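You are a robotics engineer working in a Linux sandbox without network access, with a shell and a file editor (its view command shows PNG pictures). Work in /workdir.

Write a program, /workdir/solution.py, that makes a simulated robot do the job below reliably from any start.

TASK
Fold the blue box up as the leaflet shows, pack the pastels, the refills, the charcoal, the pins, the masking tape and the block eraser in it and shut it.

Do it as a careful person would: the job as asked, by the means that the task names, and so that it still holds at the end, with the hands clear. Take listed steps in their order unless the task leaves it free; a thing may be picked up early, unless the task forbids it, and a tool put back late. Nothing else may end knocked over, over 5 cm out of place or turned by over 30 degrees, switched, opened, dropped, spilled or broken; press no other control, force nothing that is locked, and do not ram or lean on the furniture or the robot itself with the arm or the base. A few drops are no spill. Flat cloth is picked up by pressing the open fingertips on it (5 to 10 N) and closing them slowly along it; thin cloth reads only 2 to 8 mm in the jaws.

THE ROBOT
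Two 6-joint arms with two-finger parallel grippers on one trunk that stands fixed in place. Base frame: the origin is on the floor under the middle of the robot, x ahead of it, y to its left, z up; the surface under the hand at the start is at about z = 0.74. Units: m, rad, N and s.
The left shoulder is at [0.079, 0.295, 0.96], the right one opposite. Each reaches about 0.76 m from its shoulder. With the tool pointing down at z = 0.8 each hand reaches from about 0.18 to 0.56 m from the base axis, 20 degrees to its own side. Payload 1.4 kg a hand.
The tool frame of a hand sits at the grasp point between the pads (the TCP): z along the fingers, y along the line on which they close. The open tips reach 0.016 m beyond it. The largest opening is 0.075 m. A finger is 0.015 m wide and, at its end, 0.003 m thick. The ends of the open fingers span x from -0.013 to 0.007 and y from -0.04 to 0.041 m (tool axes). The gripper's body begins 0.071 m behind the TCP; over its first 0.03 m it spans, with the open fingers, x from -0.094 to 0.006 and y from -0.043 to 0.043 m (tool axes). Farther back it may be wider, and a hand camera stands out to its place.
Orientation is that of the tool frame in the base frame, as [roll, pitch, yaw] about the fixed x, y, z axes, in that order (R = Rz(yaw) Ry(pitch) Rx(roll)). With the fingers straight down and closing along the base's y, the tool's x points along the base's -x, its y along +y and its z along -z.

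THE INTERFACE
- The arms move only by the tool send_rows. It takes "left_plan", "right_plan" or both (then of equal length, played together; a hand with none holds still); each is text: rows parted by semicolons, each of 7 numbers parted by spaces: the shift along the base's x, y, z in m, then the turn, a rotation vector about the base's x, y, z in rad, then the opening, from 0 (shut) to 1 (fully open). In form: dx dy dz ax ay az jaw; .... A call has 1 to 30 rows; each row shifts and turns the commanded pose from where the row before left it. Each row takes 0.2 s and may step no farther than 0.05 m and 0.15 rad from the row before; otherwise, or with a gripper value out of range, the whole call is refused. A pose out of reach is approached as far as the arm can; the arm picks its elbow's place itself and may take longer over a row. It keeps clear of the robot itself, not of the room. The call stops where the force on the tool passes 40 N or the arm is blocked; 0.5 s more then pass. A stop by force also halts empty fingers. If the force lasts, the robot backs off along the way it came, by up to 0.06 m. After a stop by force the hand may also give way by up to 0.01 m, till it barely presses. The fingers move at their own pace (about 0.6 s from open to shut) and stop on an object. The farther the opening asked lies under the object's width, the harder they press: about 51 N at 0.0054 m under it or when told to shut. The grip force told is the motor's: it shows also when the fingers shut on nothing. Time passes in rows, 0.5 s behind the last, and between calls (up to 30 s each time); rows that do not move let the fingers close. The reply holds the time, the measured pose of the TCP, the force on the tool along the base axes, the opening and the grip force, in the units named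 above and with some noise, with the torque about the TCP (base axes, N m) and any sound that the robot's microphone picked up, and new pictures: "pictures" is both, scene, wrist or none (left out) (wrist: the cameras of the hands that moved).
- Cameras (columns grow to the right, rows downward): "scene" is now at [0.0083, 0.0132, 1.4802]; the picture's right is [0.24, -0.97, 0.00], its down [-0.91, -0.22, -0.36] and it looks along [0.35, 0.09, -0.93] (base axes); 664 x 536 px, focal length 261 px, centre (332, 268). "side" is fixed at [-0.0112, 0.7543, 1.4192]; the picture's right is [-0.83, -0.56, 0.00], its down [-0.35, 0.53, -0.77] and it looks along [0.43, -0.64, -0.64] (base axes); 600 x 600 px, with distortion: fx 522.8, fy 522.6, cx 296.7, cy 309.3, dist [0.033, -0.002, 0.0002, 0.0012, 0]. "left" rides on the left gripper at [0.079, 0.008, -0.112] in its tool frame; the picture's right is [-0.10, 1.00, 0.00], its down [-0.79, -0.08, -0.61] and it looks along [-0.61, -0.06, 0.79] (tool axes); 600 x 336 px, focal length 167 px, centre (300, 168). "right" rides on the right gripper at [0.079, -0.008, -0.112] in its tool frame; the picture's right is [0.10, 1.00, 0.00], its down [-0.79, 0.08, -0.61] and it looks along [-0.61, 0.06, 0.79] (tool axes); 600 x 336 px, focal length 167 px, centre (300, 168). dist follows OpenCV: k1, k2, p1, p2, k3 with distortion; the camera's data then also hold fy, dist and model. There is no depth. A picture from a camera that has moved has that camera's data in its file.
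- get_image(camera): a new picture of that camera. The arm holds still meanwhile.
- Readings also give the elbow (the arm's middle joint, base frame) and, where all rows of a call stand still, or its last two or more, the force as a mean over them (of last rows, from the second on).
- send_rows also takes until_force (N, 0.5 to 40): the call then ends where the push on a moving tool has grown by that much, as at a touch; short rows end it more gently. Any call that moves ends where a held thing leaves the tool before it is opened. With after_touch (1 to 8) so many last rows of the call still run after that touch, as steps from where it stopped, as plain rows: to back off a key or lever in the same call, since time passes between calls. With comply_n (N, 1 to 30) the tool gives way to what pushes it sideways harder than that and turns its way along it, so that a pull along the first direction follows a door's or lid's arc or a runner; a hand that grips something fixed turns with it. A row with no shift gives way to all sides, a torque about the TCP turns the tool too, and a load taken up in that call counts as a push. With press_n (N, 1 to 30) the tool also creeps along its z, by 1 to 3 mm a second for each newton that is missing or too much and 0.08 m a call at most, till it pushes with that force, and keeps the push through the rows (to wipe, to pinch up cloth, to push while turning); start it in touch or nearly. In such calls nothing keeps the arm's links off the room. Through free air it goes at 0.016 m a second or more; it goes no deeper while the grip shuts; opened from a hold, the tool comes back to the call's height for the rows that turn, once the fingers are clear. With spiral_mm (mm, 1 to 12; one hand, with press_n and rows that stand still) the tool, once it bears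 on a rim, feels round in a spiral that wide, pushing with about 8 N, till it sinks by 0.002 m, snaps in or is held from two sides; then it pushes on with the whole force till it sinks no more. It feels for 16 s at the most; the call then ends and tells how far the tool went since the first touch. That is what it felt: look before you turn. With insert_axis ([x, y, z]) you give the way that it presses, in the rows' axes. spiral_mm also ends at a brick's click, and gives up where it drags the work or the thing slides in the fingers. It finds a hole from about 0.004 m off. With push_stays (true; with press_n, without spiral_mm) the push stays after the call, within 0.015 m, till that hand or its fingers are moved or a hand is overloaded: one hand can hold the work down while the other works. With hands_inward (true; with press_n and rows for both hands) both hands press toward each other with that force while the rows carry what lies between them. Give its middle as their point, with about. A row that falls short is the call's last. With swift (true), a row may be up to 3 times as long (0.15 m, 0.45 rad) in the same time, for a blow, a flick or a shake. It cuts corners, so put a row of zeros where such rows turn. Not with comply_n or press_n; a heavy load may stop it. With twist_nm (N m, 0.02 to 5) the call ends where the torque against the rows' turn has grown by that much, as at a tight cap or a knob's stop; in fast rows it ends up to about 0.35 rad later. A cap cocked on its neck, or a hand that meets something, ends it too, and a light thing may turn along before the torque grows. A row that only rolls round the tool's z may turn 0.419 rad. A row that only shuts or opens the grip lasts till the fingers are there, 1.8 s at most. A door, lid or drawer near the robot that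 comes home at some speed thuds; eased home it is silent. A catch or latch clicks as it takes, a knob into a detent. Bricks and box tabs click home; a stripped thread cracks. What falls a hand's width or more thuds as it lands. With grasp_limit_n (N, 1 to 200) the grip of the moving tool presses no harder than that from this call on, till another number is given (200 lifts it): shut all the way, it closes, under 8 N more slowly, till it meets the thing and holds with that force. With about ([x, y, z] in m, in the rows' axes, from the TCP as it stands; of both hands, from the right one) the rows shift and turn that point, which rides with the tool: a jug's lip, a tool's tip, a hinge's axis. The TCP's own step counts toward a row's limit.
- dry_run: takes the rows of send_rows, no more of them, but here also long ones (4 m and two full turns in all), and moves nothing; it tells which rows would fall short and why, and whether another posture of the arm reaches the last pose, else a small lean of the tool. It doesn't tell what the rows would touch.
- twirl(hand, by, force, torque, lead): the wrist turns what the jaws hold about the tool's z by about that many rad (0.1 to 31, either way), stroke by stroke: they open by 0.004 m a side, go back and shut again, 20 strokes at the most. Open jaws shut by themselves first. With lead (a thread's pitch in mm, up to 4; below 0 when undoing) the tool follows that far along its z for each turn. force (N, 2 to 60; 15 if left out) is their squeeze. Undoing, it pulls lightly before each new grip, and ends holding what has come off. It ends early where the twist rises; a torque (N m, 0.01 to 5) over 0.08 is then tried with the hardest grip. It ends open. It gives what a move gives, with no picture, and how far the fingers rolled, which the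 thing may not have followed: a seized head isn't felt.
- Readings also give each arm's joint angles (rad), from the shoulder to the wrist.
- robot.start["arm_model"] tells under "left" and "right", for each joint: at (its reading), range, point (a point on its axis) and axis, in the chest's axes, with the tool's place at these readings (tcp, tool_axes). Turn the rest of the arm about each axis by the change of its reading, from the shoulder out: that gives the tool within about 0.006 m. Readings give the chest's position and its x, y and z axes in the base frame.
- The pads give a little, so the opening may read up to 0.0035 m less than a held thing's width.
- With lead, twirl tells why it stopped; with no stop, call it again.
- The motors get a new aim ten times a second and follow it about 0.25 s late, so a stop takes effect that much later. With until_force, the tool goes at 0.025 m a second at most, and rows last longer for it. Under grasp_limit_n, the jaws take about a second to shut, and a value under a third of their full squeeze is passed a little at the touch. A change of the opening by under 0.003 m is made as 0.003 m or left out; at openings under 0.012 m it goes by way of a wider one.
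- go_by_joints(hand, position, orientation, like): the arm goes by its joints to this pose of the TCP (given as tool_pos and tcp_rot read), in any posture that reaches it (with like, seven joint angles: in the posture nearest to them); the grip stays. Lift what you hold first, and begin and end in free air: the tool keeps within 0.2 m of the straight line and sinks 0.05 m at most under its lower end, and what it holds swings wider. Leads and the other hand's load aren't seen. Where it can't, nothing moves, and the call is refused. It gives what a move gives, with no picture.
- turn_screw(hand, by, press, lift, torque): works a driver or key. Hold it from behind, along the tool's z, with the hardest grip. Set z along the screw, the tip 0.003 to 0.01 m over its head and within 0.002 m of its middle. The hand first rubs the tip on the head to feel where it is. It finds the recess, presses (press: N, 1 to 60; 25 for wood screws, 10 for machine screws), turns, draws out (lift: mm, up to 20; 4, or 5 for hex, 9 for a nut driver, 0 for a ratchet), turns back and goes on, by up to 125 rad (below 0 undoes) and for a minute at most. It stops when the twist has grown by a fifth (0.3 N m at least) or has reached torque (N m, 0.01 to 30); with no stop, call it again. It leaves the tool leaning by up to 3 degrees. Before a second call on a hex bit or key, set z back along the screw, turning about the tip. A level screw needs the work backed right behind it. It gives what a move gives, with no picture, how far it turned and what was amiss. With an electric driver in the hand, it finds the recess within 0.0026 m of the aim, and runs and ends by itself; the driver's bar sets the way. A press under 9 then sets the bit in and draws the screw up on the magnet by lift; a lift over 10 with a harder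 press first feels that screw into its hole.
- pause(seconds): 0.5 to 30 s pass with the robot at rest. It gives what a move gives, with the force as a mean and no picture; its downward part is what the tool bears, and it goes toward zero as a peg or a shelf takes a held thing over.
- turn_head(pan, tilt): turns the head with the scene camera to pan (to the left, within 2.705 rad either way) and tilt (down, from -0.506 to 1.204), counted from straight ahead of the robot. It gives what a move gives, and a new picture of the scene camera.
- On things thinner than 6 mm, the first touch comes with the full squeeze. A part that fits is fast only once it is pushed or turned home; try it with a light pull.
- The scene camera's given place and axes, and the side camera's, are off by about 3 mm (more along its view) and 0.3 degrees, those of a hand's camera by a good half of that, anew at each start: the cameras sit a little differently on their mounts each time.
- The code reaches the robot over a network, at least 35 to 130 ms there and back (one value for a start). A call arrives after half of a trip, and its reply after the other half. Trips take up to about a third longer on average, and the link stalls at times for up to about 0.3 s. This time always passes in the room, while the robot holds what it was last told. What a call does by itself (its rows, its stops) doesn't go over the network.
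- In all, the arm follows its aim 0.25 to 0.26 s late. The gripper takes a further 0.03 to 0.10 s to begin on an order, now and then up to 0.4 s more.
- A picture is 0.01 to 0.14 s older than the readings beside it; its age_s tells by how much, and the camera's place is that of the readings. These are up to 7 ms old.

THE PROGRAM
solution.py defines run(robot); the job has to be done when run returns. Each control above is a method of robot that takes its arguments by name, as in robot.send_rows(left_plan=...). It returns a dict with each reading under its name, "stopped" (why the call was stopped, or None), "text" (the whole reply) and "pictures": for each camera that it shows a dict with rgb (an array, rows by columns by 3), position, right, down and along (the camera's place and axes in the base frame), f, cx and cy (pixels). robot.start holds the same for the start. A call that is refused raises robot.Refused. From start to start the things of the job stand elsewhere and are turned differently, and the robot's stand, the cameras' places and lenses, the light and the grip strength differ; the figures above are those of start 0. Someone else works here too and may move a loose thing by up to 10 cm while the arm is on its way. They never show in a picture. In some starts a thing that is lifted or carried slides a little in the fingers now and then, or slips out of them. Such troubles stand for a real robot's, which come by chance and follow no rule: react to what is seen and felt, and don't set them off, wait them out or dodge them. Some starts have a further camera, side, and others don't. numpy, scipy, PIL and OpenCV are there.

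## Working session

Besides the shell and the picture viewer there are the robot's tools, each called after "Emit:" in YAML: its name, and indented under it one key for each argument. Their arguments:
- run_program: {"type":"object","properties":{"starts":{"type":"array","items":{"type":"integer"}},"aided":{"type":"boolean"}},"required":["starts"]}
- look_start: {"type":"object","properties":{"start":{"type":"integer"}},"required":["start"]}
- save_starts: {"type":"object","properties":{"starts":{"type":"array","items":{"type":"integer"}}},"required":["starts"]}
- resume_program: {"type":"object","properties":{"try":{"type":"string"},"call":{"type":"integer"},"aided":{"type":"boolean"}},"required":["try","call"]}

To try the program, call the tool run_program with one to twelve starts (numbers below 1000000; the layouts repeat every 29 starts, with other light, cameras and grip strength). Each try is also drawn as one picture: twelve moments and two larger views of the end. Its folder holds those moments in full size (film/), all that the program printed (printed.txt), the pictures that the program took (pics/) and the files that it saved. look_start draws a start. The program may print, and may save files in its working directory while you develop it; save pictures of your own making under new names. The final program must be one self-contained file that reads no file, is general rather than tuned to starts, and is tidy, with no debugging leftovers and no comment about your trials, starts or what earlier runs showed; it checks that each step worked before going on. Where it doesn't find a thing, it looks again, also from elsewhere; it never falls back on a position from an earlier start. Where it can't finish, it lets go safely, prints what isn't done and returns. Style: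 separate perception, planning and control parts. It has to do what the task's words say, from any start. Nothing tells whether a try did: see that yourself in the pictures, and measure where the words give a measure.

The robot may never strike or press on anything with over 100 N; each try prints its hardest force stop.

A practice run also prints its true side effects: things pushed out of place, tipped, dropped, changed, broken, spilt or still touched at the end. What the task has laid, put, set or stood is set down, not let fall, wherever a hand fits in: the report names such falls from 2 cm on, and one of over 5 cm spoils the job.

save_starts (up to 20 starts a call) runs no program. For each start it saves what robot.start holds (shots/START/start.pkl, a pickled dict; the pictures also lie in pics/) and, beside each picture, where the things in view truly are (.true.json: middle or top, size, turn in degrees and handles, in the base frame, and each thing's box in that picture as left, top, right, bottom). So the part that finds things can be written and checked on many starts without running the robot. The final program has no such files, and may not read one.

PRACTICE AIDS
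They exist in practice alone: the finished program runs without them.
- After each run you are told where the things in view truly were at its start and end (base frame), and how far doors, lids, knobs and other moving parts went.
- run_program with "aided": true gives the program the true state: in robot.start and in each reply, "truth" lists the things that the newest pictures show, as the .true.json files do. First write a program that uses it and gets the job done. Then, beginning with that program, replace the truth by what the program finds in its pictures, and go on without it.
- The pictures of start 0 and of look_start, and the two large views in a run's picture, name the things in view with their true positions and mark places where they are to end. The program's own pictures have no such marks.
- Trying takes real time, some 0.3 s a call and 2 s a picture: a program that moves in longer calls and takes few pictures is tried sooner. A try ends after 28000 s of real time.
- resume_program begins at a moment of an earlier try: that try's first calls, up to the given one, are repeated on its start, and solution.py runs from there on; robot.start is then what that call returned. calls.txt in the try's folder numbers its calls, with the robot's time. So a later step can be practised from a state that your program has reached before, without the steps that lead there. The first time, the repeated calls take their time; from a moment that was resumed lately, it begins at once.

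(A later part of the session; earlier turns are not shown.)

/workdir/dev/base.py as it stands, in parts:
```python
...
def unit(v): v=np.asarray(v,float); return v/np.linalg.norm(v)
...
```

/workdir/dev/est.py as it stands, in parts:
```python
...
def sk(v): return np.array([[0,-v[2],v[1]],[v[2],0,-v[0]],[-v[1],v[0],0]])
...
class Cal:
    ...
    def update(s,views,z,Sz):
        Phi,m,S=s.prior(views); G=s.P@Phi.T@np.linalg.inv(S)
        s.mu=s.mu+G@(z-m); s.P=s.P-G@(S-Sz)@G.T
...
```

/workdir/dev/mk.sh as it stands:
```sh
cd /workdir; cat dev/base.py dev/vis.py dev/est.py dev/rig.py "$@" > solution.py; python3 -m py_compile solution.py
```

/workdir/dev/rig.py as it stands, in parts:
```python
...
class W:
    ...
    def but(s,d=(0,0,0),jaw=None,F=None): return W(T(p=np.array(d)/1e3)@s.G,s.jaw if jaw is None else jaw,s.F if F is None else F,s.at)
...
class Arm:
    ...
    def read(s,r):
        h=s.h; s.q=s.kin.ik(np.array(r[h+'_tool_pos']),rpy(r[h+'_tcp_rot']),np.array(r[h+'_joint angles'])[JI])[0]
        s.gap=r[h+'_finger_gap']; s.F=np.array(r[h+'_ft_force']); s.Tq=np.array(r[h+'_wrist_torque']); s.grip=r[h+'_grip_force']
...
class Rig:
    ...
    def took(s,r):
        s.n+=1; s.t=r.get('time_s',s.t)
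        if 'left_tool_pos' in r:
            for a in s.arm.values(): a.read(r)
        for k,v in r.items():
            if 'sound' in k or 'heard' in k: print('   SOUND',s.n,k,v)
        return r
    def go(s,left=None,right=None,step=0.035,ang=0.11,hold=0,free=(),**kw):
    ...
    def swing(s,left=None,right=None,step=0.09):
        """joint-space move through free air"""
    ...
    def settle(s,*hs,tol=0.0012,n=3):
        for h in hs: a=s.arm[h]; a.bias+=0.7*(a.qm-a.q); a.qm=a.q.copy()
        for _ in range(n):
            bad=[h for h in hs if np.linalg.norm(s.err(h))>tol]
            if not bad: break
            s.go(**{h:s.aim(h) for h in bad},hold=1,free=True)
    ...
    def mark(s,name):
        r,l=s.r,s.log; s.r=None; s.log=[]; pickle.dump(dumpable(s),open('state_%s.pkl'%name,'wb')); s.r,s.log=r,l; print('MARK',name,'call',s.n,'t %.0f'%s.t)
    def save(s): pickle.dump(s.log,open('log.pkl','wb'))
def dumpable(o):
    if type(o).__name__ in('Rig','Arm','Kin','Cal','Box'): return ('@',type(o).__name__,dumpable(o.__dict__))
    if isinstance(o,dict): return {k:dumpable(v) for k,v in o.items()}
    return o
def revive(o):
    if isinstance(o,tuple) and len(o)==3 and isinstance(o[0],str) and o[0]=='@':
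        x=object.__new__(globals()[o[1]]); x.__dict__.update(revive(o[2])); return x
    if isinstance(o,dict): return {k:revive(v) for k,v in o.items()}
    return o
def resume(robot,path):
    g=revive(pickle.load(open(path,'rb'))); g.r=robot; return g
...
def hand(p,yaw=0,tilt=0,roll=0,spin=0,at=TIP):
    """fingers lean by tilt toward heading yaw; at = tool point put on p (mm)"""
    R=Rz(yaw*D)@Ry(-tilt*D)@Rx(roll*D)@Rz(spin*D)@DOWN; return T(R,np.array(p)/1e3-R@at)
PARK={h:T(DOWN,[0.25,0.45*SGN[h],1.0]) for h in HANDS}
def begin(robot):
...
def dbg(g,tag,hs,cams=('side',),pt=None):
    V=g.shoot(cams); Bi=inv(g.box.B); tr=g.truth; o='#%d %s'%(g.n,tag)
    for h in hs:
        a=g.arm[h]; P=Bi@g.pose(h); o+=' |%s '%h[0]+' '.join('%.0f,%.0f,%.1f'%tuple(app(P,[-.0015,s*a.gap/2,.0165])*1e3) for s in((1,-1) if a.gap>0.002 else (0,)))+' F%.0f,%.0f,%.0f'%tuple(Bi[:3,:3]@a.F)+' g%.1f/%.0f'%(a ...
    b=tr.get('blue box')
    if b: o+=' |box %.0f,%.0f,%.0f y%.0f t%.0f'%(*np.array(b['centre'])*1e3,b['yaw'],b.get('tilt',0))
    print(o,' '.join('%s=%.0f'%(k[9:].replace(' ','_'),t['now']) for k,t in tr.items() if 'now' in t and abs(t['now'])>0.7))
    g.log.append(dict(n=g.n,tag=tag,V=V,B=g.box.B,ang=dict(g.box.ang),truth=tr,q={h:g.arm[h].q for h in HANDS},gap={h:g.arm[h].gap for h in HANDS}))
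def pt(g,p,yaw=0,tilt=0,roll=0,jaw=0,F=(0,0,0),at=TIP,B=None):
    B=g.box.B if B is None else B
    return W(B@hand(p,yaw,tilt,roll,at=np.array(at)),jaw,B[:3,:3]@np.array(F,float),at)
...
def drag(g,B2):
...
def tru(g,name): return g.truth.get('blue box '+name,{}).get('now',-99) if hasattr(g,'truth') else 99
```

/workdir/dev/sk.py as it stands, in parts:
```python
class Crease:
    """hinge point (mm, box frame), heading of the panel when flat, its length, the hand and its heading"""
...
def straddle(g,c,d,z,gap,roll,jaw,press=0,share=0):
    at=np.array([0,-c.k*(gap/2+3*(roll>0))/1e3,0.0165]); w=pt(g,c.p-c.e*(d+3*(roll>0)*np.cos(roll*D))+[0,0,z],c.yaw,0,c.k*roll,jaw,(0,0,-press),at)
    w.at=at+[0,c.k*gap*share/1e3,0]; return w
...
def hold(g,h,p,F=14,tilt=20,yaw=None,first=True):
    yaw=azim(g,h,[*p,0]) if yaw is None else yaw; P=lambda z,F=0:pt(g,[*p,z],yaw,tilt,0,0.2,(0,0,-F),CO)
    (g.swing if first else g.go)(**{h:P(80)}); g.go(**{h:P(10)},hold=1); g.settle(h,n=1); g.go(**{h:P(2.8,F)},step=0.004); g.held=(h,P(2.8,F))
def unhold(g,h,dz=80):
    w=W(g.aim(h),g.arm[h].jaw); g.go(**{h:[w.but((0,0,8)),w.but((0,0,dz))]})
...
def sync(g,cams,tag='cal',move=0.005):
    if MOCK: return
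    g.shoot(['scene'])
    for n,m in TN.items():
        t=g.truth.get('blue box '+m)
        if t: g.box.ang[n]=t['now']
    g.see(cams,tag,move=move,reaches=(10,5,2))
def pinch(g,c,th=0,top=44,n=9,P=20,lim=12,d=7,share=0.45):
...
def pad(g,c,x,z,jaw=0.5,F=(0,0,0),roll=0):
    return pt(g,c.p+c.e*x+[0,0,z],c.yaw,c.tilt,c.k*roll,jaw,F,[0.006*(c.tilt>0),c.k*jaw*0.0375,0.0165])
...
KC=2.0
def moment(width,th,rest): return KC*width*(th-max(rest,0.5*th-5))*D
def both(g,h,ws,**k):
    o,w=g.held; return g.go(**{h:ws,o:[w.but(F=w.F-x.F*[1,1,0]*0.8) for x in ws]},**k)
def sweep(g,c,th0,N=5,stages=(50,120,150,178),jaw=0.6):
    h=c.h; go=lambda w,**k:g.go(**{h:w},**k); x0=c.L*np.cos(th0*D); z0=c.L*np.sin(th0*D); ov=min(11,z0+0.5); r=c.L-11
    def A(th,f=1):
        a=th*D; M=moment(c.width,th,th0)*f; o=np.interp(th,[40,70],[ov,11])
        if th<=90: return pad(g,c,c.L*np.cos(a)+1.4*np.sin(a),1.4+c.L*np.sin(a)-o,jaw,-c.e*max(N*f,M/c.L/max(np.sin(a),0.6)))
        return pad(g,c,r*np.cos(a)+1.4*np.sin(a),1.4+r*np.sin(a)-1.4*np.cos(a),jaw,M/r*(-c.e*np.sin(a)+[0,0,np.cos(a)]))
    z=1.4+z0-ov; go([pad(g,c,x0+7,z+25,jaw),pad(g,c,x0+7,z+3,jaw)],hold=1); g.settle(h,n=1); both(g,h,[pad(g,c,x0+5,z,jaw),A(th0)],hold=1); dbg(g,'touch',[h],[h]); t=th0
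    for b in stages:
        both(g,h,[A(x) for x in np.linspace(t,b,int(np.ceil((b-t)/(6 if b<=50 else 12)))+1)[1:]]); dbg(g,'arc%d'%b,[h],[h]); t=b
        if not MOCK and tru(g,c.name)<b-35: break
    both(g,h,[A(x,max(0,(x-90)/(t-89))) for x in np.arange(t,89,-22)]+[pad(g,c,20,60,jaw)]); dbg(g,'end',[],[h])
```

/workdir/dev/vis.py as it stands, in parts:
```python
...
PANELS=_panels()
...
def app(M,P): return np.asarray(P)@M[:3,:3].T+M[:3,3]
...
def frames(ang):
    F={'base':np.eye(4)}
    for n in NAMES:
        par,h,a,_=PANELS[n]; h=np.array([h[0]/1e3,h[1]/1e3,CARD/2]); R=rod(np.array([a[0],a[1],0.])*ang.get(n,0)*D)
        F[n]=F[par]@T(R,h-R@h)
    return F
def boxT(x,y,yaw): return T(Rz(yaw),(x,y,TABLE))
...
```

Emit:
resume_program:
  try: "025_start5"
  call: 123
  aided: true

```text
start 5: the program crashed; ended at 187 s after 37 calls; force stops 0; side effects: postbox is still touched; picture: runs/027_start5/film.png
truly, at the start (base frame, m): blue box middle [0.441, -0.107, 0.741], turned 6.0 degrees; pastels middle [0.598, 0.316, 0.753], turned 93.0 degrees; blue box inside top [0.441, -0.105, 0.743], turned 6.0 degrees; refills middle [0.484, -0.518, 0.753], turned 32.0 degrees; charcoal middle [0.513, 0.318, 0.753], turned 83.0 degrees; pins middle [0.444, -0.443, 0.753], turned 22.0 degrees; masking tape middle [0.428, 0.32, 0.754], turned 92.0 degrees; block eraser middle [0.404, -0.368, 0.753], turned 31.0 degrees; cork pad middle [0.444, -0.443, 0.742], turned 28.0 degrees; felt pad middle [0.513, 0.318, 0.742], turned 89.0 degrees; square button middle [0.58, -0.585, 0.748], turned -90.0 degrees; rocker button middle [0.58, -0.53, 0.748], turned -90.0 degrees; blue box lid flap middle [0.413, 0.17, 0.741], turned to 0.0 degrees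 (shut 90.0, open 0.0); handset back shell middle [0.553, -0.74, 0.75], turned -90.0 degrees; big round button middle [0.63, -0.585, 0.748], turned -90.0 degrees; square button middle [0.63, -0.53, 0.748], turned -90.0 degrees
truly, at the end (base frame, m): blue box middle [0.38, -0.108, 0.741], turned 1.0 degrees; pastels middle [0.598, 0.316, 0.753], turned 93.0 degrees; blue box inside top [0.38, -0.107, 0.743], turned 1.0 degrees; refills middle [0.484, -0.518, 0.753], turned 32.0 degrees; charcoal middle [0.513, 0.318, 0.753], turned 83.0 degrees; pins middle [0.444, -0.443, 0.753], turned 22.0 degrees; masking tape middle [0.428, 0.32, 0.754], turned 92.0 degrees; block eraser middle [0.404, -0.368, 0.753], turned 31.0 degrees; blue box back wall middle [0.378, -0.011, 0.741], turned to 0.2 degrees (shut 90.0, open 0.0); blue box right front ear middle [0.502, -0.206, 0.744], turned to 0.0 degrees (shut 90.0, open 0.0); blue box right side middle [0.5, -0.106, 0.744], turned to 5.9 degrees (shut 90.0, open 0.0); blue box left side middle [0.281, -0.11, 0.765], turned to 84.4 degrees (shut 90.0, open 0.0); blue box left back ear middle [0.263, -0.019, 0.763], turned to -38.4 degrees (shut 90.0, open 0.0); blue box front wall middle [0.382, -0.206, 0.742], turned to 0.4 degrees (shut 90.0, open 0.0); blue box lid middle [0.376, 0.082, 0.742], turned to -0.2 degrees (shut 90.0, open 0.0); blue box right back ear middle [0.498, -0.009, 0.744], turned to 0.0 degrees (shut 90.0, open 0.0)
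truly, parts that move: blue box lid flap turns from 90 (shut) to 0 (open) degrees: 0 at the start, 0 to 9.1 on the way, 9.1 at the end; blue box lid turns from 90 (shut) to 0 (open) degrees: -0 at the start, -0.2 to -0 on the way, -0.2 at the end; blue box right lid wing turns from 90 (shut) to 0 (open) degrees: 12.1 at the start, 12.1 to 12.1 on the way, 12.1 at the end; blue box left lid wing turns from 90 (shut) to 0 (open) degrees: 0.4 at the start, 0.4 to 0.4 on the way, 0.4 at the end; blue box back wall turns from 90 (shut) to 0 (open) degrees: 0.1 at the start, 0.1 to 0.2 on the way, 0.2 at the end; blue box right back ear turns from 90 (shut) to 0 (open) degrees: 0 at the start, 0 to 0 on the way, 0 at the end; blue box left back ear turns from 90 (shut) to 0 (open) degrees: 0 at the start, -78.9 to 0 on the way, -38.4 at the end; blue box left side turns from 90 (shut) to 0 (open) degrees: 14.4 at the start, 10.8 to 161.7 on the way, 84.4 at the end
#135 look box 377.8 -102.9 0.9 top=-1 inner=13 flap=9 near=14 far=5 r141/246
#139 touch |r -140,-49,5.6 -95,-49,5.7 F-8,-2,4 g45.4/1 |box 378,-106,741 y1 t0 left_side=11 wall_top=-1
#141 arc50 |r -126,-50,31.6 -81,-50,31.9 F-4,1,-6 g45.4/2 |box 379,-107,741 y1 t0 left_side=46 wall_top=-1
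#143 arc120 |r -73,-51,37.0 -27,-50,38.2 F-9,0,1 g45.4/3 |box 380,-108,741 y1 t0 left_side=123 wall_top=-1 inner_wall=14
#145 arc150 |r -61,-51,25.9 -16,-51,26.7 F-6,-2,20 g45.4/2 |box 380,-108,741 y1 t0 left_front_ear=-22 left_side=145 left_back_ear=-22 wall_top=-1 inner_wall=14
#147 arc178 |r -63,-52,11.3 -17,-52,11.2 F-1,-3,31 g45.1/0 |box 380,-108,741 y1 t0 left_front_ear=-79 left_side=162 left_back_ear=-79 wall_top=-1 inner_wall=14
#149 end |box 380,-108,741 y1 t0 left_front_ear=-38 left_side=84 left_back_ear=-38 wall_top=-1
#152 look box 378.4 -105.9 1.5 top=-1 inner=13 flap=9 near=85 near_bear=-38 far=5 r187/276
#156 touch |r 99,-44,6.4 144,-45,6.9 F0,-0,2 g44.8/0 |box 380,-108,741 y1 t0 right_side=4 left_side=84 left_back_ear=-38
#158 arc50 |r 65,-50,32.5 110,-51,29.3 F8,1,-3 g45.1/0 |box 380,-108,741 y1 t0 right_side=6 left_side=84 left_back_ear=-38 wall_top=-1
#160 end |box 380,-108,741 y1 t0 right_side=6 left_side=84 left_back_ear=-38
Traceback (most recent call last):
  File "solution.py", line 503, in run
    g.mark('walls')
    ~~~~~~^^^^^^^^^
  File "solution.py", line 362, in mark
    r,l=s.r,s.log; s.r=None; s.log=[]; pickle.dump(dumpable(s),open('state_%s.pkl'%name,'wb')); s.r,s.log=r,l; print('MARK',name,'call',s.n,'t %.0f'%s.t)
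                                       ~~~~~~~~~~~^^^^^^^^^^^^^^^^^^^^^^^^^^^^^^^^^^^^^^^^^^^^
_pickle.PicklingError: Can't pickle <class '<run_path>.W'>: import of module '<run_path>' failed
```

```bash
cd /workdir; sed -i "s/in('Rig','Arm','Kin','Cal','Box'): return/in('Rig','Arm','Kin','Cal','Box','W'): return/; s/    if isinstance(o,dict): return {k:dumpable(v) for k,v in o.items()}/&\n    if isinstance(o,list): return [dumpable(v) for v in o]/; s/    if isinstance(o,dict): return {k:revive(v) for k,v in o.items()}/&\n    if isinstance(o,list): return [revive(v) for v in o]/" dev/rig.py
sed -i "s/g.held=(h,P(2.8,F))/g.held=[h,P(2.8,F)]/; s/stages=(50,120,150,178)/stages=(160,)/; s/np.linspace(t,b,int(np.ceil((b-t)\/(6 if b<=50 else 12)))+1)\[1:\]/np.r_[np.arange(t+6,50,6),np.linspace(52,b,10)]/" dev/sk.py
cat >> dev/sk.py <<'E'
def ear(g,h,side,which,yaw,tilt,stages=(170,),r=38):
    name=side+'_'+which; s=-1 if side=='near' else 1; w,v0=(-1,-70.8) if which=='fear' else (1,70.5); a0=g.box.ang[name]; wall=g.box.ang[side]; R=hand([0,0,0],yaw,tilt)[:3,:3]
    def A(a,f=1,back=0,up=0):
        M=moment(42,max(a,a0),a0)*f; F=frames({side:min(92,wall+M/r*np.cos(a*D)*32/(KC*143)/D),name:a})[name]
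        n=-F[:3,2]; n[2]=0; n=unit(n); lean=-R[:,2]*[1,1,0]*20/np.cos(tilt*D); ex=F[:3,1]*w
        p=app(F,np.array([s*(96.4+25),v0+w*r,0])/1e3)*1e3-ex*(lean@ex)/2+n*(7.5*abs(n@R[:,0])+4*abs(n@R[:,1])+max(0,-lean@n)+back)
        return pt(g,p+[0,0,up],yaw,tilt,0,0,-n*M/r)
    g.go(**{h:A(a0,0,12,55)}); g.go(**{h:A(a0,0,12)},hold=1); g.settle(h,n=1); t=a0
    for b in stages:
        both(g,h,[A(x) for x in np.linspace(t,b,int(np.ceil((b-t)/14))+1)],hold=1); dbg(g,'ear%d'%b,[h],[h]); t=b
    both(g,h,[A(x,max(0,(x-90)/(t-90))) for x in np.linspace(t,85,4)]+[A(85,0,5),A(85,0,5,55)]); dbg(g,'end',[],[h])
def lift(g,c,n,need=10):
    for i in range(4):
        g.go(**{c.h:straddle(g,c,10,70,75,0,1)}); sync(g,[c.h])
        if g.box.ang[n]>=need: return
        pinch(g,c,max(0,g.box.ang[n]),lim=15)
        if MOCK: g.box.ang[n]=15
E
cat > dev/e19.py <<'E'
MOCK=globals().get('MOCK',False)
def run(robot):
    if MOCK: g=begin(robot); drag(g,boxT(0.38,g.box.B[1,3],0))
    else: g=resume(robot,'/workdir/runs/020_start5/state_canon.pkl')
    try:
        g.swing(left=PARK['left'])
        lift(g,Crease('left side',(-96.4,-30),180,47,'right',90),'near'); lift(g,Crease('right side',(96.4,-40),0,47,'right',90),'far')
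        g.swing(right=pt(g,[-60,-130,110],20,10,0,0.6)); hold(g,'left',(0,52),23,38,-70); g.mark('lifted')
        for c,n,top in((Crease('left side',(-96.4,-55),180,47,'right',90,25),'near',165),(Crease('right side',(96.4,-55),0,47,'right',90,25),'far',155)):
            g.go(right=pad(g,c,c.L+6,70,0.6)); sync(g,['right']); sweep(g,c,g.box.ang[n],stages=(top,))
            if MOCK: g.box.ang[n]=82; g.box.ang[n+'_fear']=g.box.ang[n+'_bear']=-38
        sync(g,['right'],'walls'); g.mark('walls')
        ear(g,'right','far','fear',60,20,(90,150,170)); ear(g,'right','near','fear',60,20,(90,150,170,185))
        g.mark('fears')
    finally: g.save()
E
python3 dev/mock.py dev/sk.py,dev/e19.py 5 && bash dev/mk.sh dev/sk.py dev/e19.py
```

```text
5 y-107 t96 ear:80 body r 1; both:61 body r 9 
```

```bash
cd /workdir; sed -i "s/'near','fear',60,20/'near','fear',100,15/" dev/e19.py; python3 dev/mock.py dev/sk.py,dev/e19.py 5 && bash dev/mk.sh dev/sk.py dev/e19.py
```

```text
5 y-107 t96 ear:80 body r 5; both:61 arms 3 
```

Emit:
resume_program:
  try: "020_start5"
  call: 40
  aided: true

```text
start 5: the program ran to its end; ended at 168 s after 111 calls; force stops 0; side effects: postbox is still touched; picture: runs/028_start5/film.png
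truly, at the start (base frame, m): blue box middle [0.441, -0.107, 0.741], turned 6.0 degrees; pastels middle [0.598, 0.316, 0.753], turned 93.0 degrees; blue box inside top [0.441, -0.105, 0.743], turned 6.0 degrees; refills middle [0.484, -0.518, 0.753], turned 32.0 degrees; charcoal middle [0.513, 0.318, 0.753], turned 83.0 degrees; pins middle [0.444, -0.443, 0.753], turned 22.0 degrees; masking tape middle [0.428, 0.32, 0.754], turned 92.0 degrees; block eraser middle [0.404, -0.368, 0.753], turned 31.0 degrees; cork pad middle [0.444, -0.443, 0.742], turned 28.0 degrees; felt pad middle [0.513, 0.318, 0.742], turned 89.0 degrees; square button middle [0.58, -0.585, 0.748], turned -90.0 degrees; rocker button middle [0.58, -0.53, 0.748], turned -90.0 degrees; blue box lid flap middle [0.413, 0.17, 0.741], turned to 0.0 degrees (shut 90.0, open 0.0); handset back shell middle [0.553, -0.74, 0.75], turned -90.0 degrees; big round button middle [0.63, -0.585, 0.748], turned -90.0 degrees; square button middle [0.63, -0.53, 0.748], turned -90.0 degrees
truly, at the end (base frame, m): blue box middle [0.373, -0.105, 0.741], turned 0.0 degrees; pastels middle [0.598, 0.316, 0.753], turned 93.0 degrees; blue box inside top [0.373, -0.103, 0.743], turned 0.0 degrees; refills middle [0.484, -0.518, 0.753], turned 32.0 degrees; charcoal middle [0.513, 0.318, 0.753], turned 83.0 degrees; pins middle [0.444, -0.443, 0.753], turned 22.0 degrees; masking tape middle [0.428, 0.32, 0.754], turned 92.0 degrees; block eraser middle [0.404, -0.368, 0.753], turned 31.0 degrees; blue box back wall middle [0.373, -0.007, 0.742], turned to 0.3 degrees (shut 90.0, open 0.0); blue box left front ear middle [0.302, -0.172, 0.769], turned to 98.1 degrees (shut 90.0, open 0.0); blue box left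 side middle [0.273, -0.105, 0.765], turned to 80.9 degrees (shut 90.0, open 0.0); blue box left back ear middle [0.258, -0.013, 0.762], turned to -34.7 degrees (shut 90.0, open 0.0); blue box front wall middle [0.374, -0.203, 0.742], turned to -0.0 degrees (shut 90.0, open 0.0); blue box right back ear middle [0.484, -0.008, 0.76], turned to -8.6 degrees (shut 90.0, open 0.0); blue box wall top middle [0.374, -0.23, 0.742], turned to 0.2 degrees (shut 90.0, open 0.0); blue box right side middle [0.481, -0.105, 0.762], turned to 62.5 degrees (shut 90.0, open 0.0)
truly, parts that move: blue box lid flap turns from 90 (shut) to 0 (open) degrees: 0 at the start, 0 to 0.1 on the way, 0.1 at the end; blue box front wall turns from 90 (shut) to 0 (open) degrees: 0 at the start, -0.2 to 0.5 on the way, -0 at the end; blue box lid turns from 90 (shut) to 0 (open) degrees: 0 at the start, -0.4 to 0 on the way, -0.4 at the end; blue box wall top turns from 90 (shut) to 0 (open) degrees: 0.2 at the start, 0.2 to 0.2 on the way, 0.2 at the end; blue box left lid wing turns from 90 (shut) to 0 (open) degrees: 0.1 at the start, 0.1 to 0.1 on the way, 0.1 at the end; blue box left front ear turns from 90 (shut) to 0 (open) degrees: 0.1 at the start, -36.1 to 172 on the way, 98.1 at the end; blue box inner wall turns from 90 (shut) to 0 (open) degrees: 0 at the start, 0 to 0 on the way, -0 at the end; blue box left side turns from 90 (shut) to 0 (open) degrees: 0.1 at the start, 0.1 to 150.3 on the way, 80.9 at the end
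9.0 F1,-1,10 g26.3/0 |box 387,-105,741 y1 t0 right_side=7 left_side=24
#83 rest |box 387,-105,741 y0 t0 right_side=7
#92 pinch |r 89,-38,-0.7 144,-38,-3.5 F6,2,15 g54.9/15 |box 388,-105,741 y1 t0 right_side=7
#94 rolled |r 84,-35,0.5 108,-35,21.5 F2,-2,11 g31.9/0 |box 375,-103,742 y0 t0 right_side=12 left_side=24
#96 rest |box 371,-103,742 y0 t0 right_side=12
MARK lifted call 104 t 117
#111 touch |r -137,-49,13.3 -92,-49,13.8 F-8,0,3 g45.4/2 |box 371,-103,741 y0 t0 left_side=24
#113 arc165 |r -61,-52,20.7 -16,-51,20.9 F-3,-4,33 g45.1/1 |box 372,-104,741 y0 t0 left_front_ear=-36 left_side=150 left_back_ear=-36
#115 end |box 372,-104,741 y0 t0 left_front_ear=-35 left_side=81 left_back_ear=-35 right_side=12
#121 touch |r 95,-45,5.9 140,-45,5.8 F0,-2,2 g45.1/2 |box 372,-104,741 y0 t0 right_side=8 left_side=81 left_back_ear=-35
#123 arc155 |r 16,-48,22.5 61,-48,22.0 F1,-4,24 g45.1/0 |box 373,-105,741 y0 t0 right_front_ear=-18 right_side=144 right_back_ear=-18 left_side=81
#125 end |box 373,-105,741 y0 t0 right_front_ear=-10 right_side=75 left_side=81 left_back_ear=-35 right_back_ear=-10
#127 walls box 370.1 -102.5 -0.0 near=81 near_bear=-35 far=75 far_fear=-10 far_bear=-10 r175/283
MARK walls call 127 t 141
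#132 ear90 |r 68,-75,38.2 F0,-2,-2 g0.0/43 |box 373,-105,741 y0 t0 right_front_ear=93 right_side=87 right_back_ear=-10 left_side=81
#134 ear150 |r 90,-35,38.1 F-6,-3,2 g0.0/43 |box 373,-105,741 y0 t0 right_front_ear=152 right_side=65 left_side=81 left_back_ear=-35 right_back_ear=-10
#136 ear170 |r 104,-30,31.9 F-8,-3,2 g0.0/43 |box 373,-105,741 y0 t0 right_front_ear=172 right_side=62 left_side=81 left_back_ear=-35 right_back_ear=-9
#138 end |box 373,-105,741 y0 t0 right_front_ear=90 left_side=81 left_back_ear=-35 right_back_ear=-9 right_side=62
#143 ear90 |r -77,-96,31.5 F-8,-7,-0 g0.0/43 |box 373,-105,742 y0 t0 left_front_ear=48 left_side=93 left_back_ear=-35 right_back_ear=-9
#145 ear150 |r -85,-39,34.1 F3,1,-3 g0.0/43 |box 373,-105,741 y0 t0 left_front_ear=167 left_side=81 left_back_ear=-35 right_back_ear=-9 right_side=62
#147 ear170 |r -89,-34,31.0 F7,-2,5 g0.0/43 |box 373,-105,741 y0 t0 left_front_ear=172 left_side=81 left_back_ear=-35 right_back_ear=-9 right_side=62
#149 ear185 |r -89,-33,27.6 F7,-4,11 g0.0/44 |box 373,-105,741 y0 t0 left_front_ear=172 left_side=81 left_back_ear=-35 right_back_ear=-9 right_side=62
#151 end |box 373,-105,741 y0 t0 left_front_ear=98 left_side=81 left_back_ear=-35 right_back_ear=-9 right_side=62
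MARK fears call 151 t 168
```

```bash
cd /workdir; python3 - <<'E'
s=open('dev/sk.py').read()
s=s.replace("stages=(160,),jaw=0.6)","stages=(160,),jaw=0.6,wait=0)").replace("        if not MOCK and tru(g,c.name)<b-35: break\n","        if not MOCK and tru(g,c.name)<b-35: break\n        if wait and not MOCK: g.took(g.r.pause(seconds=wait)); dbg(g,'waited',[h],[h])\n")
s=s.replace("min(92,wall+M/r*np.cos(a*D)*32/(KC*143)/D)","np.clip(wall+M/r*np.cos(a*D)*32/(KC*143)/D,wall,92)")
s=s.replace("np.arange(t+6,50,6),np.linspace(52,b,10)","np.arange(t+6,50,6),np.linspace(max(52,t),b,10)")
open('dev/sk.py','w').write(s)
E
cat > dev/e20.py <<'E'
MOCK=globals().get('MOCK',False)
def run(robot):
    if MOCK: g=begin(robot); drag(g,boxT(0.38,g.box.B[1,3],0)); g.box.ang.update(near=15,far=15); hold(g,'left',(0,52),23,38,-70)
    else: g=resume(robot,'/workdir/runs/028_start5/state_lifted.pkl')
    try:
        N,F=Crease('left side',(-96.4,-55),180,47,'right',90,25),Crease('right side',(96.4,-55),0,47,'right',90,25)
        for c,n,top,wait in((N,'near',138,15),(F,'far',138,0),(F,'far',138,0),(F,'far',138,0),(F,'far',138,30)):
            g.go(right=pad(g,c,c.L+6,70,0.6)); sync(g,['right']); sweep(g,c,g.box.ang[n],stages=(top,),wait=wait)
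        g.mark('walls')
    finally: g.save()
E
python3 dev/mock.py dev/sk.py,dev/e20.py 5 && bash dev/mk.sh dev/sk.py dev/e20.py; head -20 runs/028_start5/printed.txt
```

```text
5 y-107 t61  
#50 pinch |r -144,-26,-1.9 -93,-26,0.4 F-2,-1,17 g51.2/14 |box 387,-107,741 y0 t0 
#52 rolled |r -115,-26,22.6 -93,-25,2.6 F-2,-2,11 g29.7/0 |box 388,-106,741 y0 t0 left_side=7
#54 rest |box 388,-106,741 y0 t0 left_side=7
#63 pinch |r -144,-28,-1.9 -97,-28,0.1 F0,2,18 g47.6/14 |box 387,-106,742 y1 t0 left_side=7
#65 rolled |r -127,-28,31.9 -97,-28,2.9 F-4,-0,13 g42.3/10 |box 388,-106,741 y1 t0 left_side=54
#67 rest |box 388,-106,741 y1 t0 left_side=24
#79 pinch |r 91,-37,-0.1 145,-37,-2.7 F6,2,18 g53.5/14 |box 389,-106,741 y1 t0 
#81 rolled |r 91,-34,1.8 111,-35,19.0 F1,-1,10 g26.3/0 |box 387,-105,741 y1 t0 right_side=7 left_side=24
#83 rest |box 387,-105,741 y0 t0 right_side=7
#92 pinch |r 89,-38,-0.7 144,-38,-3.5 F6,2,15 g54.9/15 |box 388,-105,741 y1 t0 right_side=7
#94 rolled |r 84,-35,0.5 108,-35,21.5 F2,-2,11 g31.9/0 |box 375,-103,742 y0 t0 right_side=12 left_side=24
#96 rest |box 371,-103,742 y0 t0 right_side=12
MARK lifted call 104 t 117
#111 touch |r -137,-49,13.3 -92,-49,13.8 F-8,0,3 g45.4/2 |box 371,-103,741 y0 t0 left_side=24
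#113 arc165 |r -61,-52,20.7 -16,-51,20.9 F-3,-4,33 g45.1/1 |box 372,-104,741 y0 t0 left_front_ear=-36 left_side=150 left_back_ear=-36
#115 end |box 372,-104,741 y0 t0 left_front_ear=-35 left_side=81 left_back_ear=-35 right_side=12
#121 touch |r 95,-45,5.9 140,-45,5.8 F0,-2,2 g45.1/2 |box 372,-104,741 y0 t0 right_side=8 left_side=81 left_back_ear=-35
#123 arc155 |r 16,-48,22.5 61,-48,22.0 F1,-4,24 g45.1/0 |box 373,-105,741 y0 t0 right_front_ear=-18 right_side=144 right_back_ear=-18 left_side=81
#125 end |box 373,-105,741 y0 t0 right_front_ear=-10 right_side=75 left_side=81 left_back_ear=-35 right_back_ear=-10
#127 walls box 370.1 -102.5 -0.0 near=81 near_bear=-35 far=75 far_fear=-10 far_bear=-10 r175/283
```

Emit:
resume_program:
  try: "028_start5"
  call: 104
  aided: true

```text
start 5: the program ran to its end; ended at 184 s after 56 calls; force stops 0; side effects: postbox is still touched; picture: runs/029_start5/film.png
truly, at the start (base frame, m): blue box middle [0.441, -0.107, 0.741], turned 6.0 degrees; pastels middle [0.598, 0.316, 0.753], turned 93.0 degrees; blue box inside top [0.441, -0.105, 0.743], turned 6.0 degrees; refills middle [0.484, -0.518, 0.753], turned 32.0 degrees; charcoal middle [0.513, 0.318, 0.753], turned 83.0 degrees; pins middle [0.444, -0.443, 0.753], turned 22.0 degrees; masking tape middle [0.428, 0.32, 0.754], turned 92.0 degrees; block eraser middle [0.404, -0.368, 0.753], turned 31.0 degrees; cork pad middle [0.444, -0.443, 0.742], turned 28.0 degrees; felt pad middle [0.513, 0.318, 0.742], turned 89.0 degrees; square button middle [0.58, -0.585, 0.748], turned -90.0 degrees; rocker button middle [0.58, -0.53, 0.748], turned -90.0 degrees; blue box lid flap middle [0.413, 0.17, 0.741], turned to 0.0 degrees (shut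 90.0, open 0.0); handset back shell middle [0.553, -0.74, 0.75], turned -90.0 degrees; big round button middle [0.63, -0.585, 0.748], turned -90.0 degrees; square button middle [0.63, -0.53, 0.748], turned -90.0 degrees
truly, at the end (base frame, m): blue box middle [0.375, -0.106, 0.741], turned 0.0 degrees; pastels middle [0.598, 0.316, 0.753], turned 93.0 degrees; blue box inside top [0.375, -0.104, 0.743], turned 0.0 degrees; refills middle [0.484, -0.518, 0.753], turned 32.0 degrees; charcoal middle [0.513, 0.318, 0.753], turned 83.0 degrees; pins middle [0.444, -0.443, 0.753], turned 22.0 degrees; masking tape middle [0.428, 0.32, 0.754], turned 92.0 degrees; block eraser middle [0.404, -0.368, 0.753], turned 31.0 degrees; blue box back wall middle [0.374, -0.008, 0.741], turned to 0.2 degrees (shut 90.0, open 0.0); blue box right front ear middle [0.485, -0.205, 0.761], turned to -0.8 degrees (shut 90.0, open 0.0); blue box right side middle [0.484, -0.105, 0.761], turned to 55.6 degrees (shut 90.0, open 0.0); blue box left back ear middle [0.272, -0.009, 0.764], turned to -6.3 degrees (shut 90.0, open 0.0); blue box left side middle [0.276, -0.106, 0.765], turned to 84.8 degrees (shut 90.0, open 0.0); blue box right back ear middle [0.484, -0.008, 0.761], turned to -0.7 degrees (shut 90.0, open 0.0); blue box front wall middle [0.375, -0.203, 0.742], turned to 0.1 degrees (shut 90.0, open 0.0); blue box lid middle [0.373, 0.085, 0.742], turned to -0.2 degrees (shut 90.0, open 0.0)
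truly, parts that move: blue box lid flap turns from 90 (shut) to 0 (open) degrees: 0 at the start, 0 to 0.1 on the way, 0.1 at the end; blue box front wall turns from 90 (shut) to 0 (open) degrees: 0 at the start, 0 to 0.5 on the way, 0.1 at the end; blue box lid turns from 90 (shut) to 0 (open) degrees: 0 at the start, -0.2 to 0 on the way, -0.2 at the end; blue box wall top turns from 90 (shut) to 0 (open) degrees: 0.2 at the start, 0.2 to 0.2 on the way, 0.2 at the end; blue box left lid wing turns from 90 (shut) to 0 (open) degrees: 0.1 at the start, 0.1 to 0.1 on the way, 0.1 at the end; blue box left front ear turns from 90 (shut) to 0 (open) degrees: 0.1 at the start, -18.1 to 0.1 on the way, -6.3 at the end; blue box inner wall turns from 90 (shut) to 0 (open) degrees: 0 at the start, 0 to 0 on the way, -0 at the end; blue box left side turns from 90 (shut) to 0 (open) degrees: 0.1 at the start, 0.1 to 142.5 on the way, 84.8 at the end
#111 touch |r -137,-49,13.2 -92,-49,13.5 F-3,3,2 g45.4/2 |box 371,-103,741 y0 t0 left_side=23
#113 arc138 |r -60,-52,31.5 -14,-52,33.8 F-8,-1,12 g45.4/2 |box 372,-104,741 y1 t0 left_front_ear=-11 left_side=141 left_back_ear=-11
#115 waited |r -58,-52,30.6 -13,-52,33.1 F-5,-1,7 g45.1/2 |box 373,-104,741 y1 t0 left_front_ear=-18 left_side=142 left_back_ear=-18
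#117 end |box 373,-104,741 y1 t0 left_front_ear=-6 left_side=85 left_back_ear=-6 right_side=12
#123 touch |r 95,-45,5.8 140,-45,5.8 F9,-1,1 g45.1/2 |box 373,-105,741 y1 t0 right_side=8 left_back_ear=-6 left_side=85
#125 arc138 |r 19,-47,29.9 64,-48,29.1 F6,-1,9 g45.4/2 |box 373,-105,741 y0 t0 right_front_ear=-9 right_side=140 right_back_ear=-9 left_back_ear=-6 left_side=85
#127 end |box 373,-105,741 y0 t0 right_front_ear=-1 right_side=72 left_back_ear=-6 left_side=85
#134 touch |r 49,-47,35.7 94,-48,32.6 F7,0,-3 g44.8/0 |box 373,-105,741 y0 t0 right_front_ear=-1 right_side=56 left_back_ear=-6 left_side=85
#136 arc138 |r -8,-53,27.4 36,-55,21.6 F7,0,-2 g44.8/0 |box 373,-105,741 y0 t0 left_back_ear=-6 right_front_ear=-1 left_side=85 right_side=56
#138 end |box 373,-105,741 y0 t0 right_front_ear=-1 right_side=56 left_back_ear=-6 left_side=85
#145 touch |r 62,-50,30.6 107,-51,27.9 F7,1,-4 g44.8/0 |box 374,-105,741 y0 t0 right_front_ear=-1 right_side=56 left_back_ear=-6 left_side=85
#147 arc138 |r -11,-55,24.5 34,-56,18.2 F5,-1,-2 g44.8/0 |box 374,-105,741 y0 t0 left_back_ear=-6 right_front_ear=-1 left_side=85 left_front_ear=-6
#149 end |box 374,-105,741 y0 t0 right_front_ear=-1 right_side=56 left_back_ear=-6 left_side=85
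#156 touch |r 65,-49,30.2 110,-50,27.4 F-1,-0,-3 g44.8/0 |box 374,-106,741 y0 t0 right_front_ear=-1 right_side=55 left_back_ear=-6 left_side=85
#158 arc138 |r -7,-53,26.3 37,-55,19.9 F5,1,-1 g44.8/0 |box 375,-106,741 y0 t0 left_back_ear=-6 right_front_ear=-1 left_side=85 right_side=56
#160 end |box 375,-106,741 y0 t0 right_front_ear=-1 right_side=56 left_back_ear=-6 left_side=85
MARK walls call 160 t 183
```

```bash
cd /workdir; python3 - <<'E'
s=open('dev/sk.py').read()
s=s.replace("go([pad(g,c,x0+7,z+25,jaw),pad(g,c,x0+7,z+3,jaw)],hold=1); g.settle(h,n=1); both(g,h,[pad(g,c,x0+5,z,jaw),A(th0)],hold=1); dbg(g,'touch',[h],[h]); t=th0","go([pad(g,c,x0+14,max(z+25,60),jaw),pad(g,c,x0+14,z+3,jaw)],hold=1); g.settle(h,n=1); both(g,h,[pad(g,c,x0+8,z,jaw),A(th0)],hold=1); t=th0")
s=s.replace("if wait and not MOCK: g.took(g.r.pause(seconds=wait)); dbg(g,'waited',[h],[h])","if wait and not MOCK:\n            for w in range(0,wait,30): g.took(g.r.pause(seconds=min(30,wait-w)))\n            dbg(g,'waited %d'%wait,[h],[h])")
open('dev/sk.py','w').write(s)
E
sed -i "s/in((N,'near',138,15).*/in((N,'near',128,5),(N,'near',128,25),(N,'near',128,60),(N,'near',128,150),(F,'far',105,120),(F,'far',130,30)):/" dev/e20.py; bash dev/mk.sh dev/sk.py dev/e20.py
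```

```text
(no output)
```

Emit:
resume_program:
  try: "028_start5"
  call: 104
  aided: true

```text
start 5: the program ran to its end; ended at 577 s after 80 calls; force stops 0; side effects: postbox is still touched; picture: runs/030_start5/film.png
truly, at the start (base frame, m): blue box middle [0.441, -0.107, 0.741], turned 6.0 degrees; pastels middle [0.598, 0.316, 0.753], turned 93.0 degrees; blue box inside top [0.441, -0.105, 0.743], turned 6.0 degrees; refills middle [0.484, -0.518, 0.753], turned 32.0 degrees; charcoal middle [0.513, 0.318, 0.753], turned 83.0 degrees; pins middle [0.444, -0.443, 0.753], turned 22.0 degrees; masking tape middle [0.428, 0.32, 0.754], turned 92.0 degrees; block eraser middle [0.404, -0.368, 0.753], turned 31.0 degrees; cork pad middle [0.444, -0.443, 0.742], turned 28.0 degrees; felt pad middle [0.513, 0.318, 0.742], turned 89.0 degrees; square button middle [0.58, -0.585, 0.748], turned -90.0 degrees; rocker button middle [0.58, -0.53, 0.748], turned -90.0 degrees; blue box lid flap middle [0.413, 0.17, 0.741], turned to 0.0 degrees (shut 90.0, open 0.0); handset back shell middle [0.553, -0.74, 0.75], turned -90.0 degrees; big round button middle [0.63, -0.585, 0.748], turned -90.0 degrees; square button middle [0.63, -0.53, 0.748], turned -90.0 degrees
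truly, at the end (base frame, m): blue box middle [0.379, -0.11, 0.741], turned 0.0 degrees; pastels middle [0.598, 0.316, 0.753], turned 93.0 degrees; blue box inside top [0.379, -0.109, 0.743], turned 0.0 degrees; refills middle [0.484, -0.518, 0.753], turned 32.0 degrees; charcoal middle [0.513, 0.318, 0.753], turned 83.0 degrees; pins middle [0.444, -0.443, 0.753], turned 22.0 degrees; masking tape middle [0.428, 0.32, 0.754], turned 92.0 degrees; block eraser middle [0.404, -0.368, 0.753], turned 31.0 degrees; blue box back wall middle [0.379, -0.013, 0.742], turned to 0.3 degrees (shut 90.0, open 0.0); blue box right front ear middle [0.48, -0.21, 0.765], turned to -1.0 degrees (shut 90.0, open 0.0); blue box right side middle [0.479, -0.11, 0.765], turned to 81.2 degrees (shut 90.0, open 0.0); blue box left back ear middle [0.278, -0.014, 0.764], turned to -1.1 degrees (shut 90.0, open 0.0); blue box right back ear middle [0.479, -0.013, 0.764], turned to -1.1 degrees (shut 90.0, open 0.0); blue box left side middle [0.279, -0.111, 0.765], turned to 80.5 degrees (shut 90.0, open 0.0); blue box front wall middle [0.38, -0.208, 0.742], turned to 0.0 degrees (shut 90.0, open 0.0); blue box lid middle [0.378, 0.08, 0.742], turned to -0.3 degrees (shut 90.0, open 0.0)
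truly, parts that move: blue box lid flap turns from 90 (shut) to 0 (open) degrees: 0 at the start, 0 to 0 on the way, 0 at the end; blue box back wall turns from 90 (shut) to 0 (open) degrees: 0.2 at the start, 0.2 to 0.3 on the way, 0.3 at the end; blue box left back ear turns from 90 (shut) to 0 (open) degrees: 0 at the start, -2.4 to 0 on the way, -1.1 at the end; blue box left front ear turns from 90 (shut) to 0 (open) degrees: 0 at the start, -2.5 to 0 on the way, -1.2 at the end; blue box right back ear turns from 90 (shut) to 0 (open) degrees: 0.1 at the start, -3.9 to 0.1 on the way, -1.1 at the end; blue box left side turns from 90 (shut) to 0 (open) degrees: 23.8 at the start, 18.4 to 135.6 on the way, 80.5 at the end; blue box lid turns from 90 (shut) to 0 (open) degrees: -0 at the start, -0.3 to -0 on the way, -0.3 at the end; blue box right side turns from 90 (shut) to 0 (open) degrees: 11.6 at the start, 6.7 to 136.4 on the way, 81.2 at the end
#112 arc128 |r -64,-50,35.2 -19,-49,37.6 F-9,-0,3 g45.4/2 |box 372,-104,741 y0 t0 left_side=135
#114 waited 5 |r -63,-51,34.7 -18,-50,37.2 F-6,-1,4 g45.4/2 |box 372,-104,741 y0 t0 left_front_ear=-2 left_side=135 left_back_ear=-2
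#116 end |box 372,-104,741 y0 t0 left_front_ear=-1 left_side=79 left_back_ear=-1 right_side=12
#124 arc128 |r -71,-50,33.7 -26,-50,34.9 F-8,-0,2 g45.1/2 |box 373,-105,741 y0 t0 left_front_ear=-1 left_side=134 left_back_ear=-1
#126 waited 25 |r -69,-51,33.8 -24,-51,35.2 F-3,-1,2 g45.1/2 |box 373,-105,741 y1 t0 left_front_ear=-1 left_side=135 left_back_ear=-1
#128 end |box 373,-105,741 y1 t0 left_front_ear=-1 left_side=80 left_back_ear=-1 right_side=12
#136 arc128 |r -70,-52,34.1 -25,-51,35.3 F-7,-1,2 g45.1/1 |box 374,-106,741 y1 t0 left_front_ear=-1 left_side=135 left_back_ear=-1
#139 waited 60 |r -67,-53,33.7 -22,-52,35.2 F-3,-1,3 g45.1/1 |box 375,-107,741 y1 t0 left_front_ear=-2 left_side=136 left_back_ear=-2
#141 end |box 375,-107,741 y1 t0 left_front_ear=-1 left_side=81 left_back_ear=-1
#149 arc128 |r -73,-53,31.7 -28,-53,32.3 F-8,-0,2 g45.1/2 |box 375,-107,741 y1 t0 left_front_ear=-1 left_side=134 left_back_ear=-1
#155 waited 150 |r -69,-56,31.0 -24,-55,32.3 F-3,-1,3 g45.1/1 |box 377,-109,741 y2 t0 left_front_ear=-2 left_side=136 left_back_ear=-2
#157 end |box 377,-109,741 y2 t0 left_front_ear=-1 left_side=81 left_back_ear=-1 right_side=12
#165 arc105 |r 41,-47,37.1 86,-48,36.6 F8,-1,1 g45.1/2 |box 378,-110,741 y2 t0 right_side=109 left_back_ear=-1 left_side=81
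#170 waited 120 |r 34,-49,36.4 80,-50,35.0 F4,-1,0 g45.1/2 |box 379,-110,741 y1 t0 right_side=118 left_back_ear=-1 left_side=81
#172 end |box 379,-110,741 y1 t0 right_side=70 left_back_ear=-1 left_side=81
#180 arc130 |r 26,-49,31.0 72,-49,30.6 F9,-1,3 g45.4/2 |box 379,-110,741 y1 t0 right_front_ear=-3 right_side=136 right_back_ear=-3 left_back_ear=-1 left_side=81
#182 waited 30 |r 26,-49,30.8 71,-50,30.3 F5,-1,1 g45.4/2 |box 379,-110,741 y0 t0 right_front_ear=-4 right_side=136 right_back_ear=-4 left_back_ear=-1 left_side=80
#184 end |box 379,-110,741 y0 t0 right_front_ear=-1 right_side=81 left_back_ear=-1 right_back_ear=-1 left_side=80
MARK walls call 184 t 577
```

```bash
cd /workdir; python3 - <<'E'
s=open('dev/sk.py').read()
s=s.replace("dbg(g,'arc%d'%b,[h],[h]); t=b\n        if not MOCK and tru(g,c.name)<b-35: break\n","t=b\n").replace("dbg(g,'waited %d'%wait,[h],[h])","dbg(g,'held',[h],[h])")
s=s.replace("stages=(170,),r=38)","stages=(146,),r=38)").replace("+1)],hold=1); dbg(g,'ear%d'%b,[h],[h]); t=b","+1)],hold=20); dbg(g,'ear%d'%b,[h],[h]); t=b")
s=s.replace("g.go(**{h:A(a0,0,12,55)}); g.go(**{h:A(a0,0,12)},hold=1); g.settle(h,n=1); t=a0","g.go(**{h:A(a0,0,14,50)}); g.go(**{h:A(a0,0,14)},hold=1); g.settle(h,n=1); t=a0")
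s+='''def strip(a,name,r):
    """point (v,z) on the outer face of a front panel, r from its crease"""
    return app(frames(dict(zip(('front','top','inner'),a)))[name],[0,(PANELS[name][1][1]-r)/1e3,0])[1:]*1e3
def two(g,u,tilt,L,gap,rho,F): return pt(g,[u,*L],0,tilt,rho,gap/75,[0,*F],[0,gap/2e3,0.0165])
def roll_over(g,h='right',u=0,tilt=10,stages=(3,6,8,10,13)):
    a0=np.array([g.box.ang[n] for n in('front','top','inner')]); P=[]
    def under(a,rho,depth,F):
        e=strip(a,'inner',44.7); d=min(depth,(e[1]-3)/np.sin((97-rho)*D)); return two(g,u,tilt,e+d*np.array([np.cos((97-rho)*D),-np.sin((97-rho)*D)])+[-2,-2],0,rho,F)
    def span(a,r1,F):
        L=strip(a,'inner',27); Tr=strip(a,'front',r1); d=L-Tr; return two(g,u,tilt,L,np.hypot(*d),np.arctan2(d[1],d[0])/D,F)
    w=under(a0,38,18,(0,0)); Bv=g.box.B[:3,1]
    g.swing(**{h:w.but(-Bv*15+[0,0,60])}); g.go(**{h:w.but(-Bv*15+[0,0,2])},hold=1); g.settle(h,n=1)
    P=[w,under((a0+[15,15,22])/2,38,18,(3,0)),under([15,15,22],40,18,(3,1)),two(g,u,tilt,strip([27,19,22],'inner',27)+[-2,0],0,42,(3,1)),two(g,u,tilt,strip([40,23,22],'inner',27)+[-2,0],12,45,(4,0)),
       two(g,u,tilt,strip([52,33,28],'inner',27)+[-2,0],30,48,(4,0)),two(g,u,tilt,strip([54,45,38],'inner',27),35,52,(4,-2)),span([56,55,50],35,(5,-3)),span([75,58,52],33,(7,-3)),span([90,60,55],30,(9,-4)),
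       span([90,68,63],26,(10,-4)),span([90,76,71],22,(10,-3)),span([90,85,82],20,(10,-2)),two(g,u,tilt,strip([90,90,90],'inner',27),9.5,0,(10,0)).but(jaw=0)]
    i=0
    for j in stages:
        both(g,h,P[i:j+1],step=0.012); dbg(g,'roll%d'%j,[h],[h,'scene']); i=j+1
    both(g,h,[P[-1].but(jaw=0.5,F=(0,0,0))]*2+[P[-1].but((0,0,70),jaw=0.5,F=(0,0,0))]); dbg(g,'end',[],[h,'scene'])
'''
open('dev/sk.py','w').write(s)
E
cat > dev/e21.py <<'E'
MOCK=globals().get('MOCK',False)
def run(robot):
    if MOCK: g=begin(robot); drag(g,boxT(0.375,g.box.B[1,3],0)); g.box.ang.update(near=15,far=15); hold(g,'left',(0,52),23,38,-70)
    else: g=resume(robot,'/workdir/runs/028_start5/state_lifted.pkl')
    def did(**k):
        if MOCK: g.box.ang.update(k)
    try:
        for c,n in((Crease('left side',(-96.4,-55),180,47,'right',90,25),'near'),(Crease('right side',(96.4,-55),0,47,'right',90,25),'far')):
            g.go(right=pad(g,c,c.L+6,70,0.6)); sync(g,['right']); sweep(g,c,g.box.ang[n],stages=(141,),wait=5); did(**{n:85})
        sync(g,['right'],'walls'); g.mark('walls')
        ear(g,'right','far','fear',70,20); ear(g,'right','near','fear',80,20); did(far_fear=87,near_fear=87)
        unhold(g,'left'); g.go(left=pt(g,[0,160,100],-60,20,0,0)); hold(g,'right',(0,-40),20,30,70,first=False); sync(g,['left'],'fears')
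        ear(g,'left','far','bear',-50,25); ear(g,'left','near','bear',-80,20); did(far_bear=87,near_bear=87)
        unhold(g,'right'); g.swing(left=PARK['left']); g.mark('ears')
        lift(g,Crease('inner wall',(0,-127.9),-90,44.7,'right',0),'inner'); hold(g,'left',(0,35),23,30,-70); sync(g,['right'],'inner'); g.mark('inner')
        roll_over(g); g.mark('front')
    finally: g.save()
E
python3 dev/mock.py dev/sk.py,dev/e21.py 5 && bash dev/mk.sh dev/sk.py dev/e21.py
```

```text
5 y-107 t131 both:61 arms 15 
```

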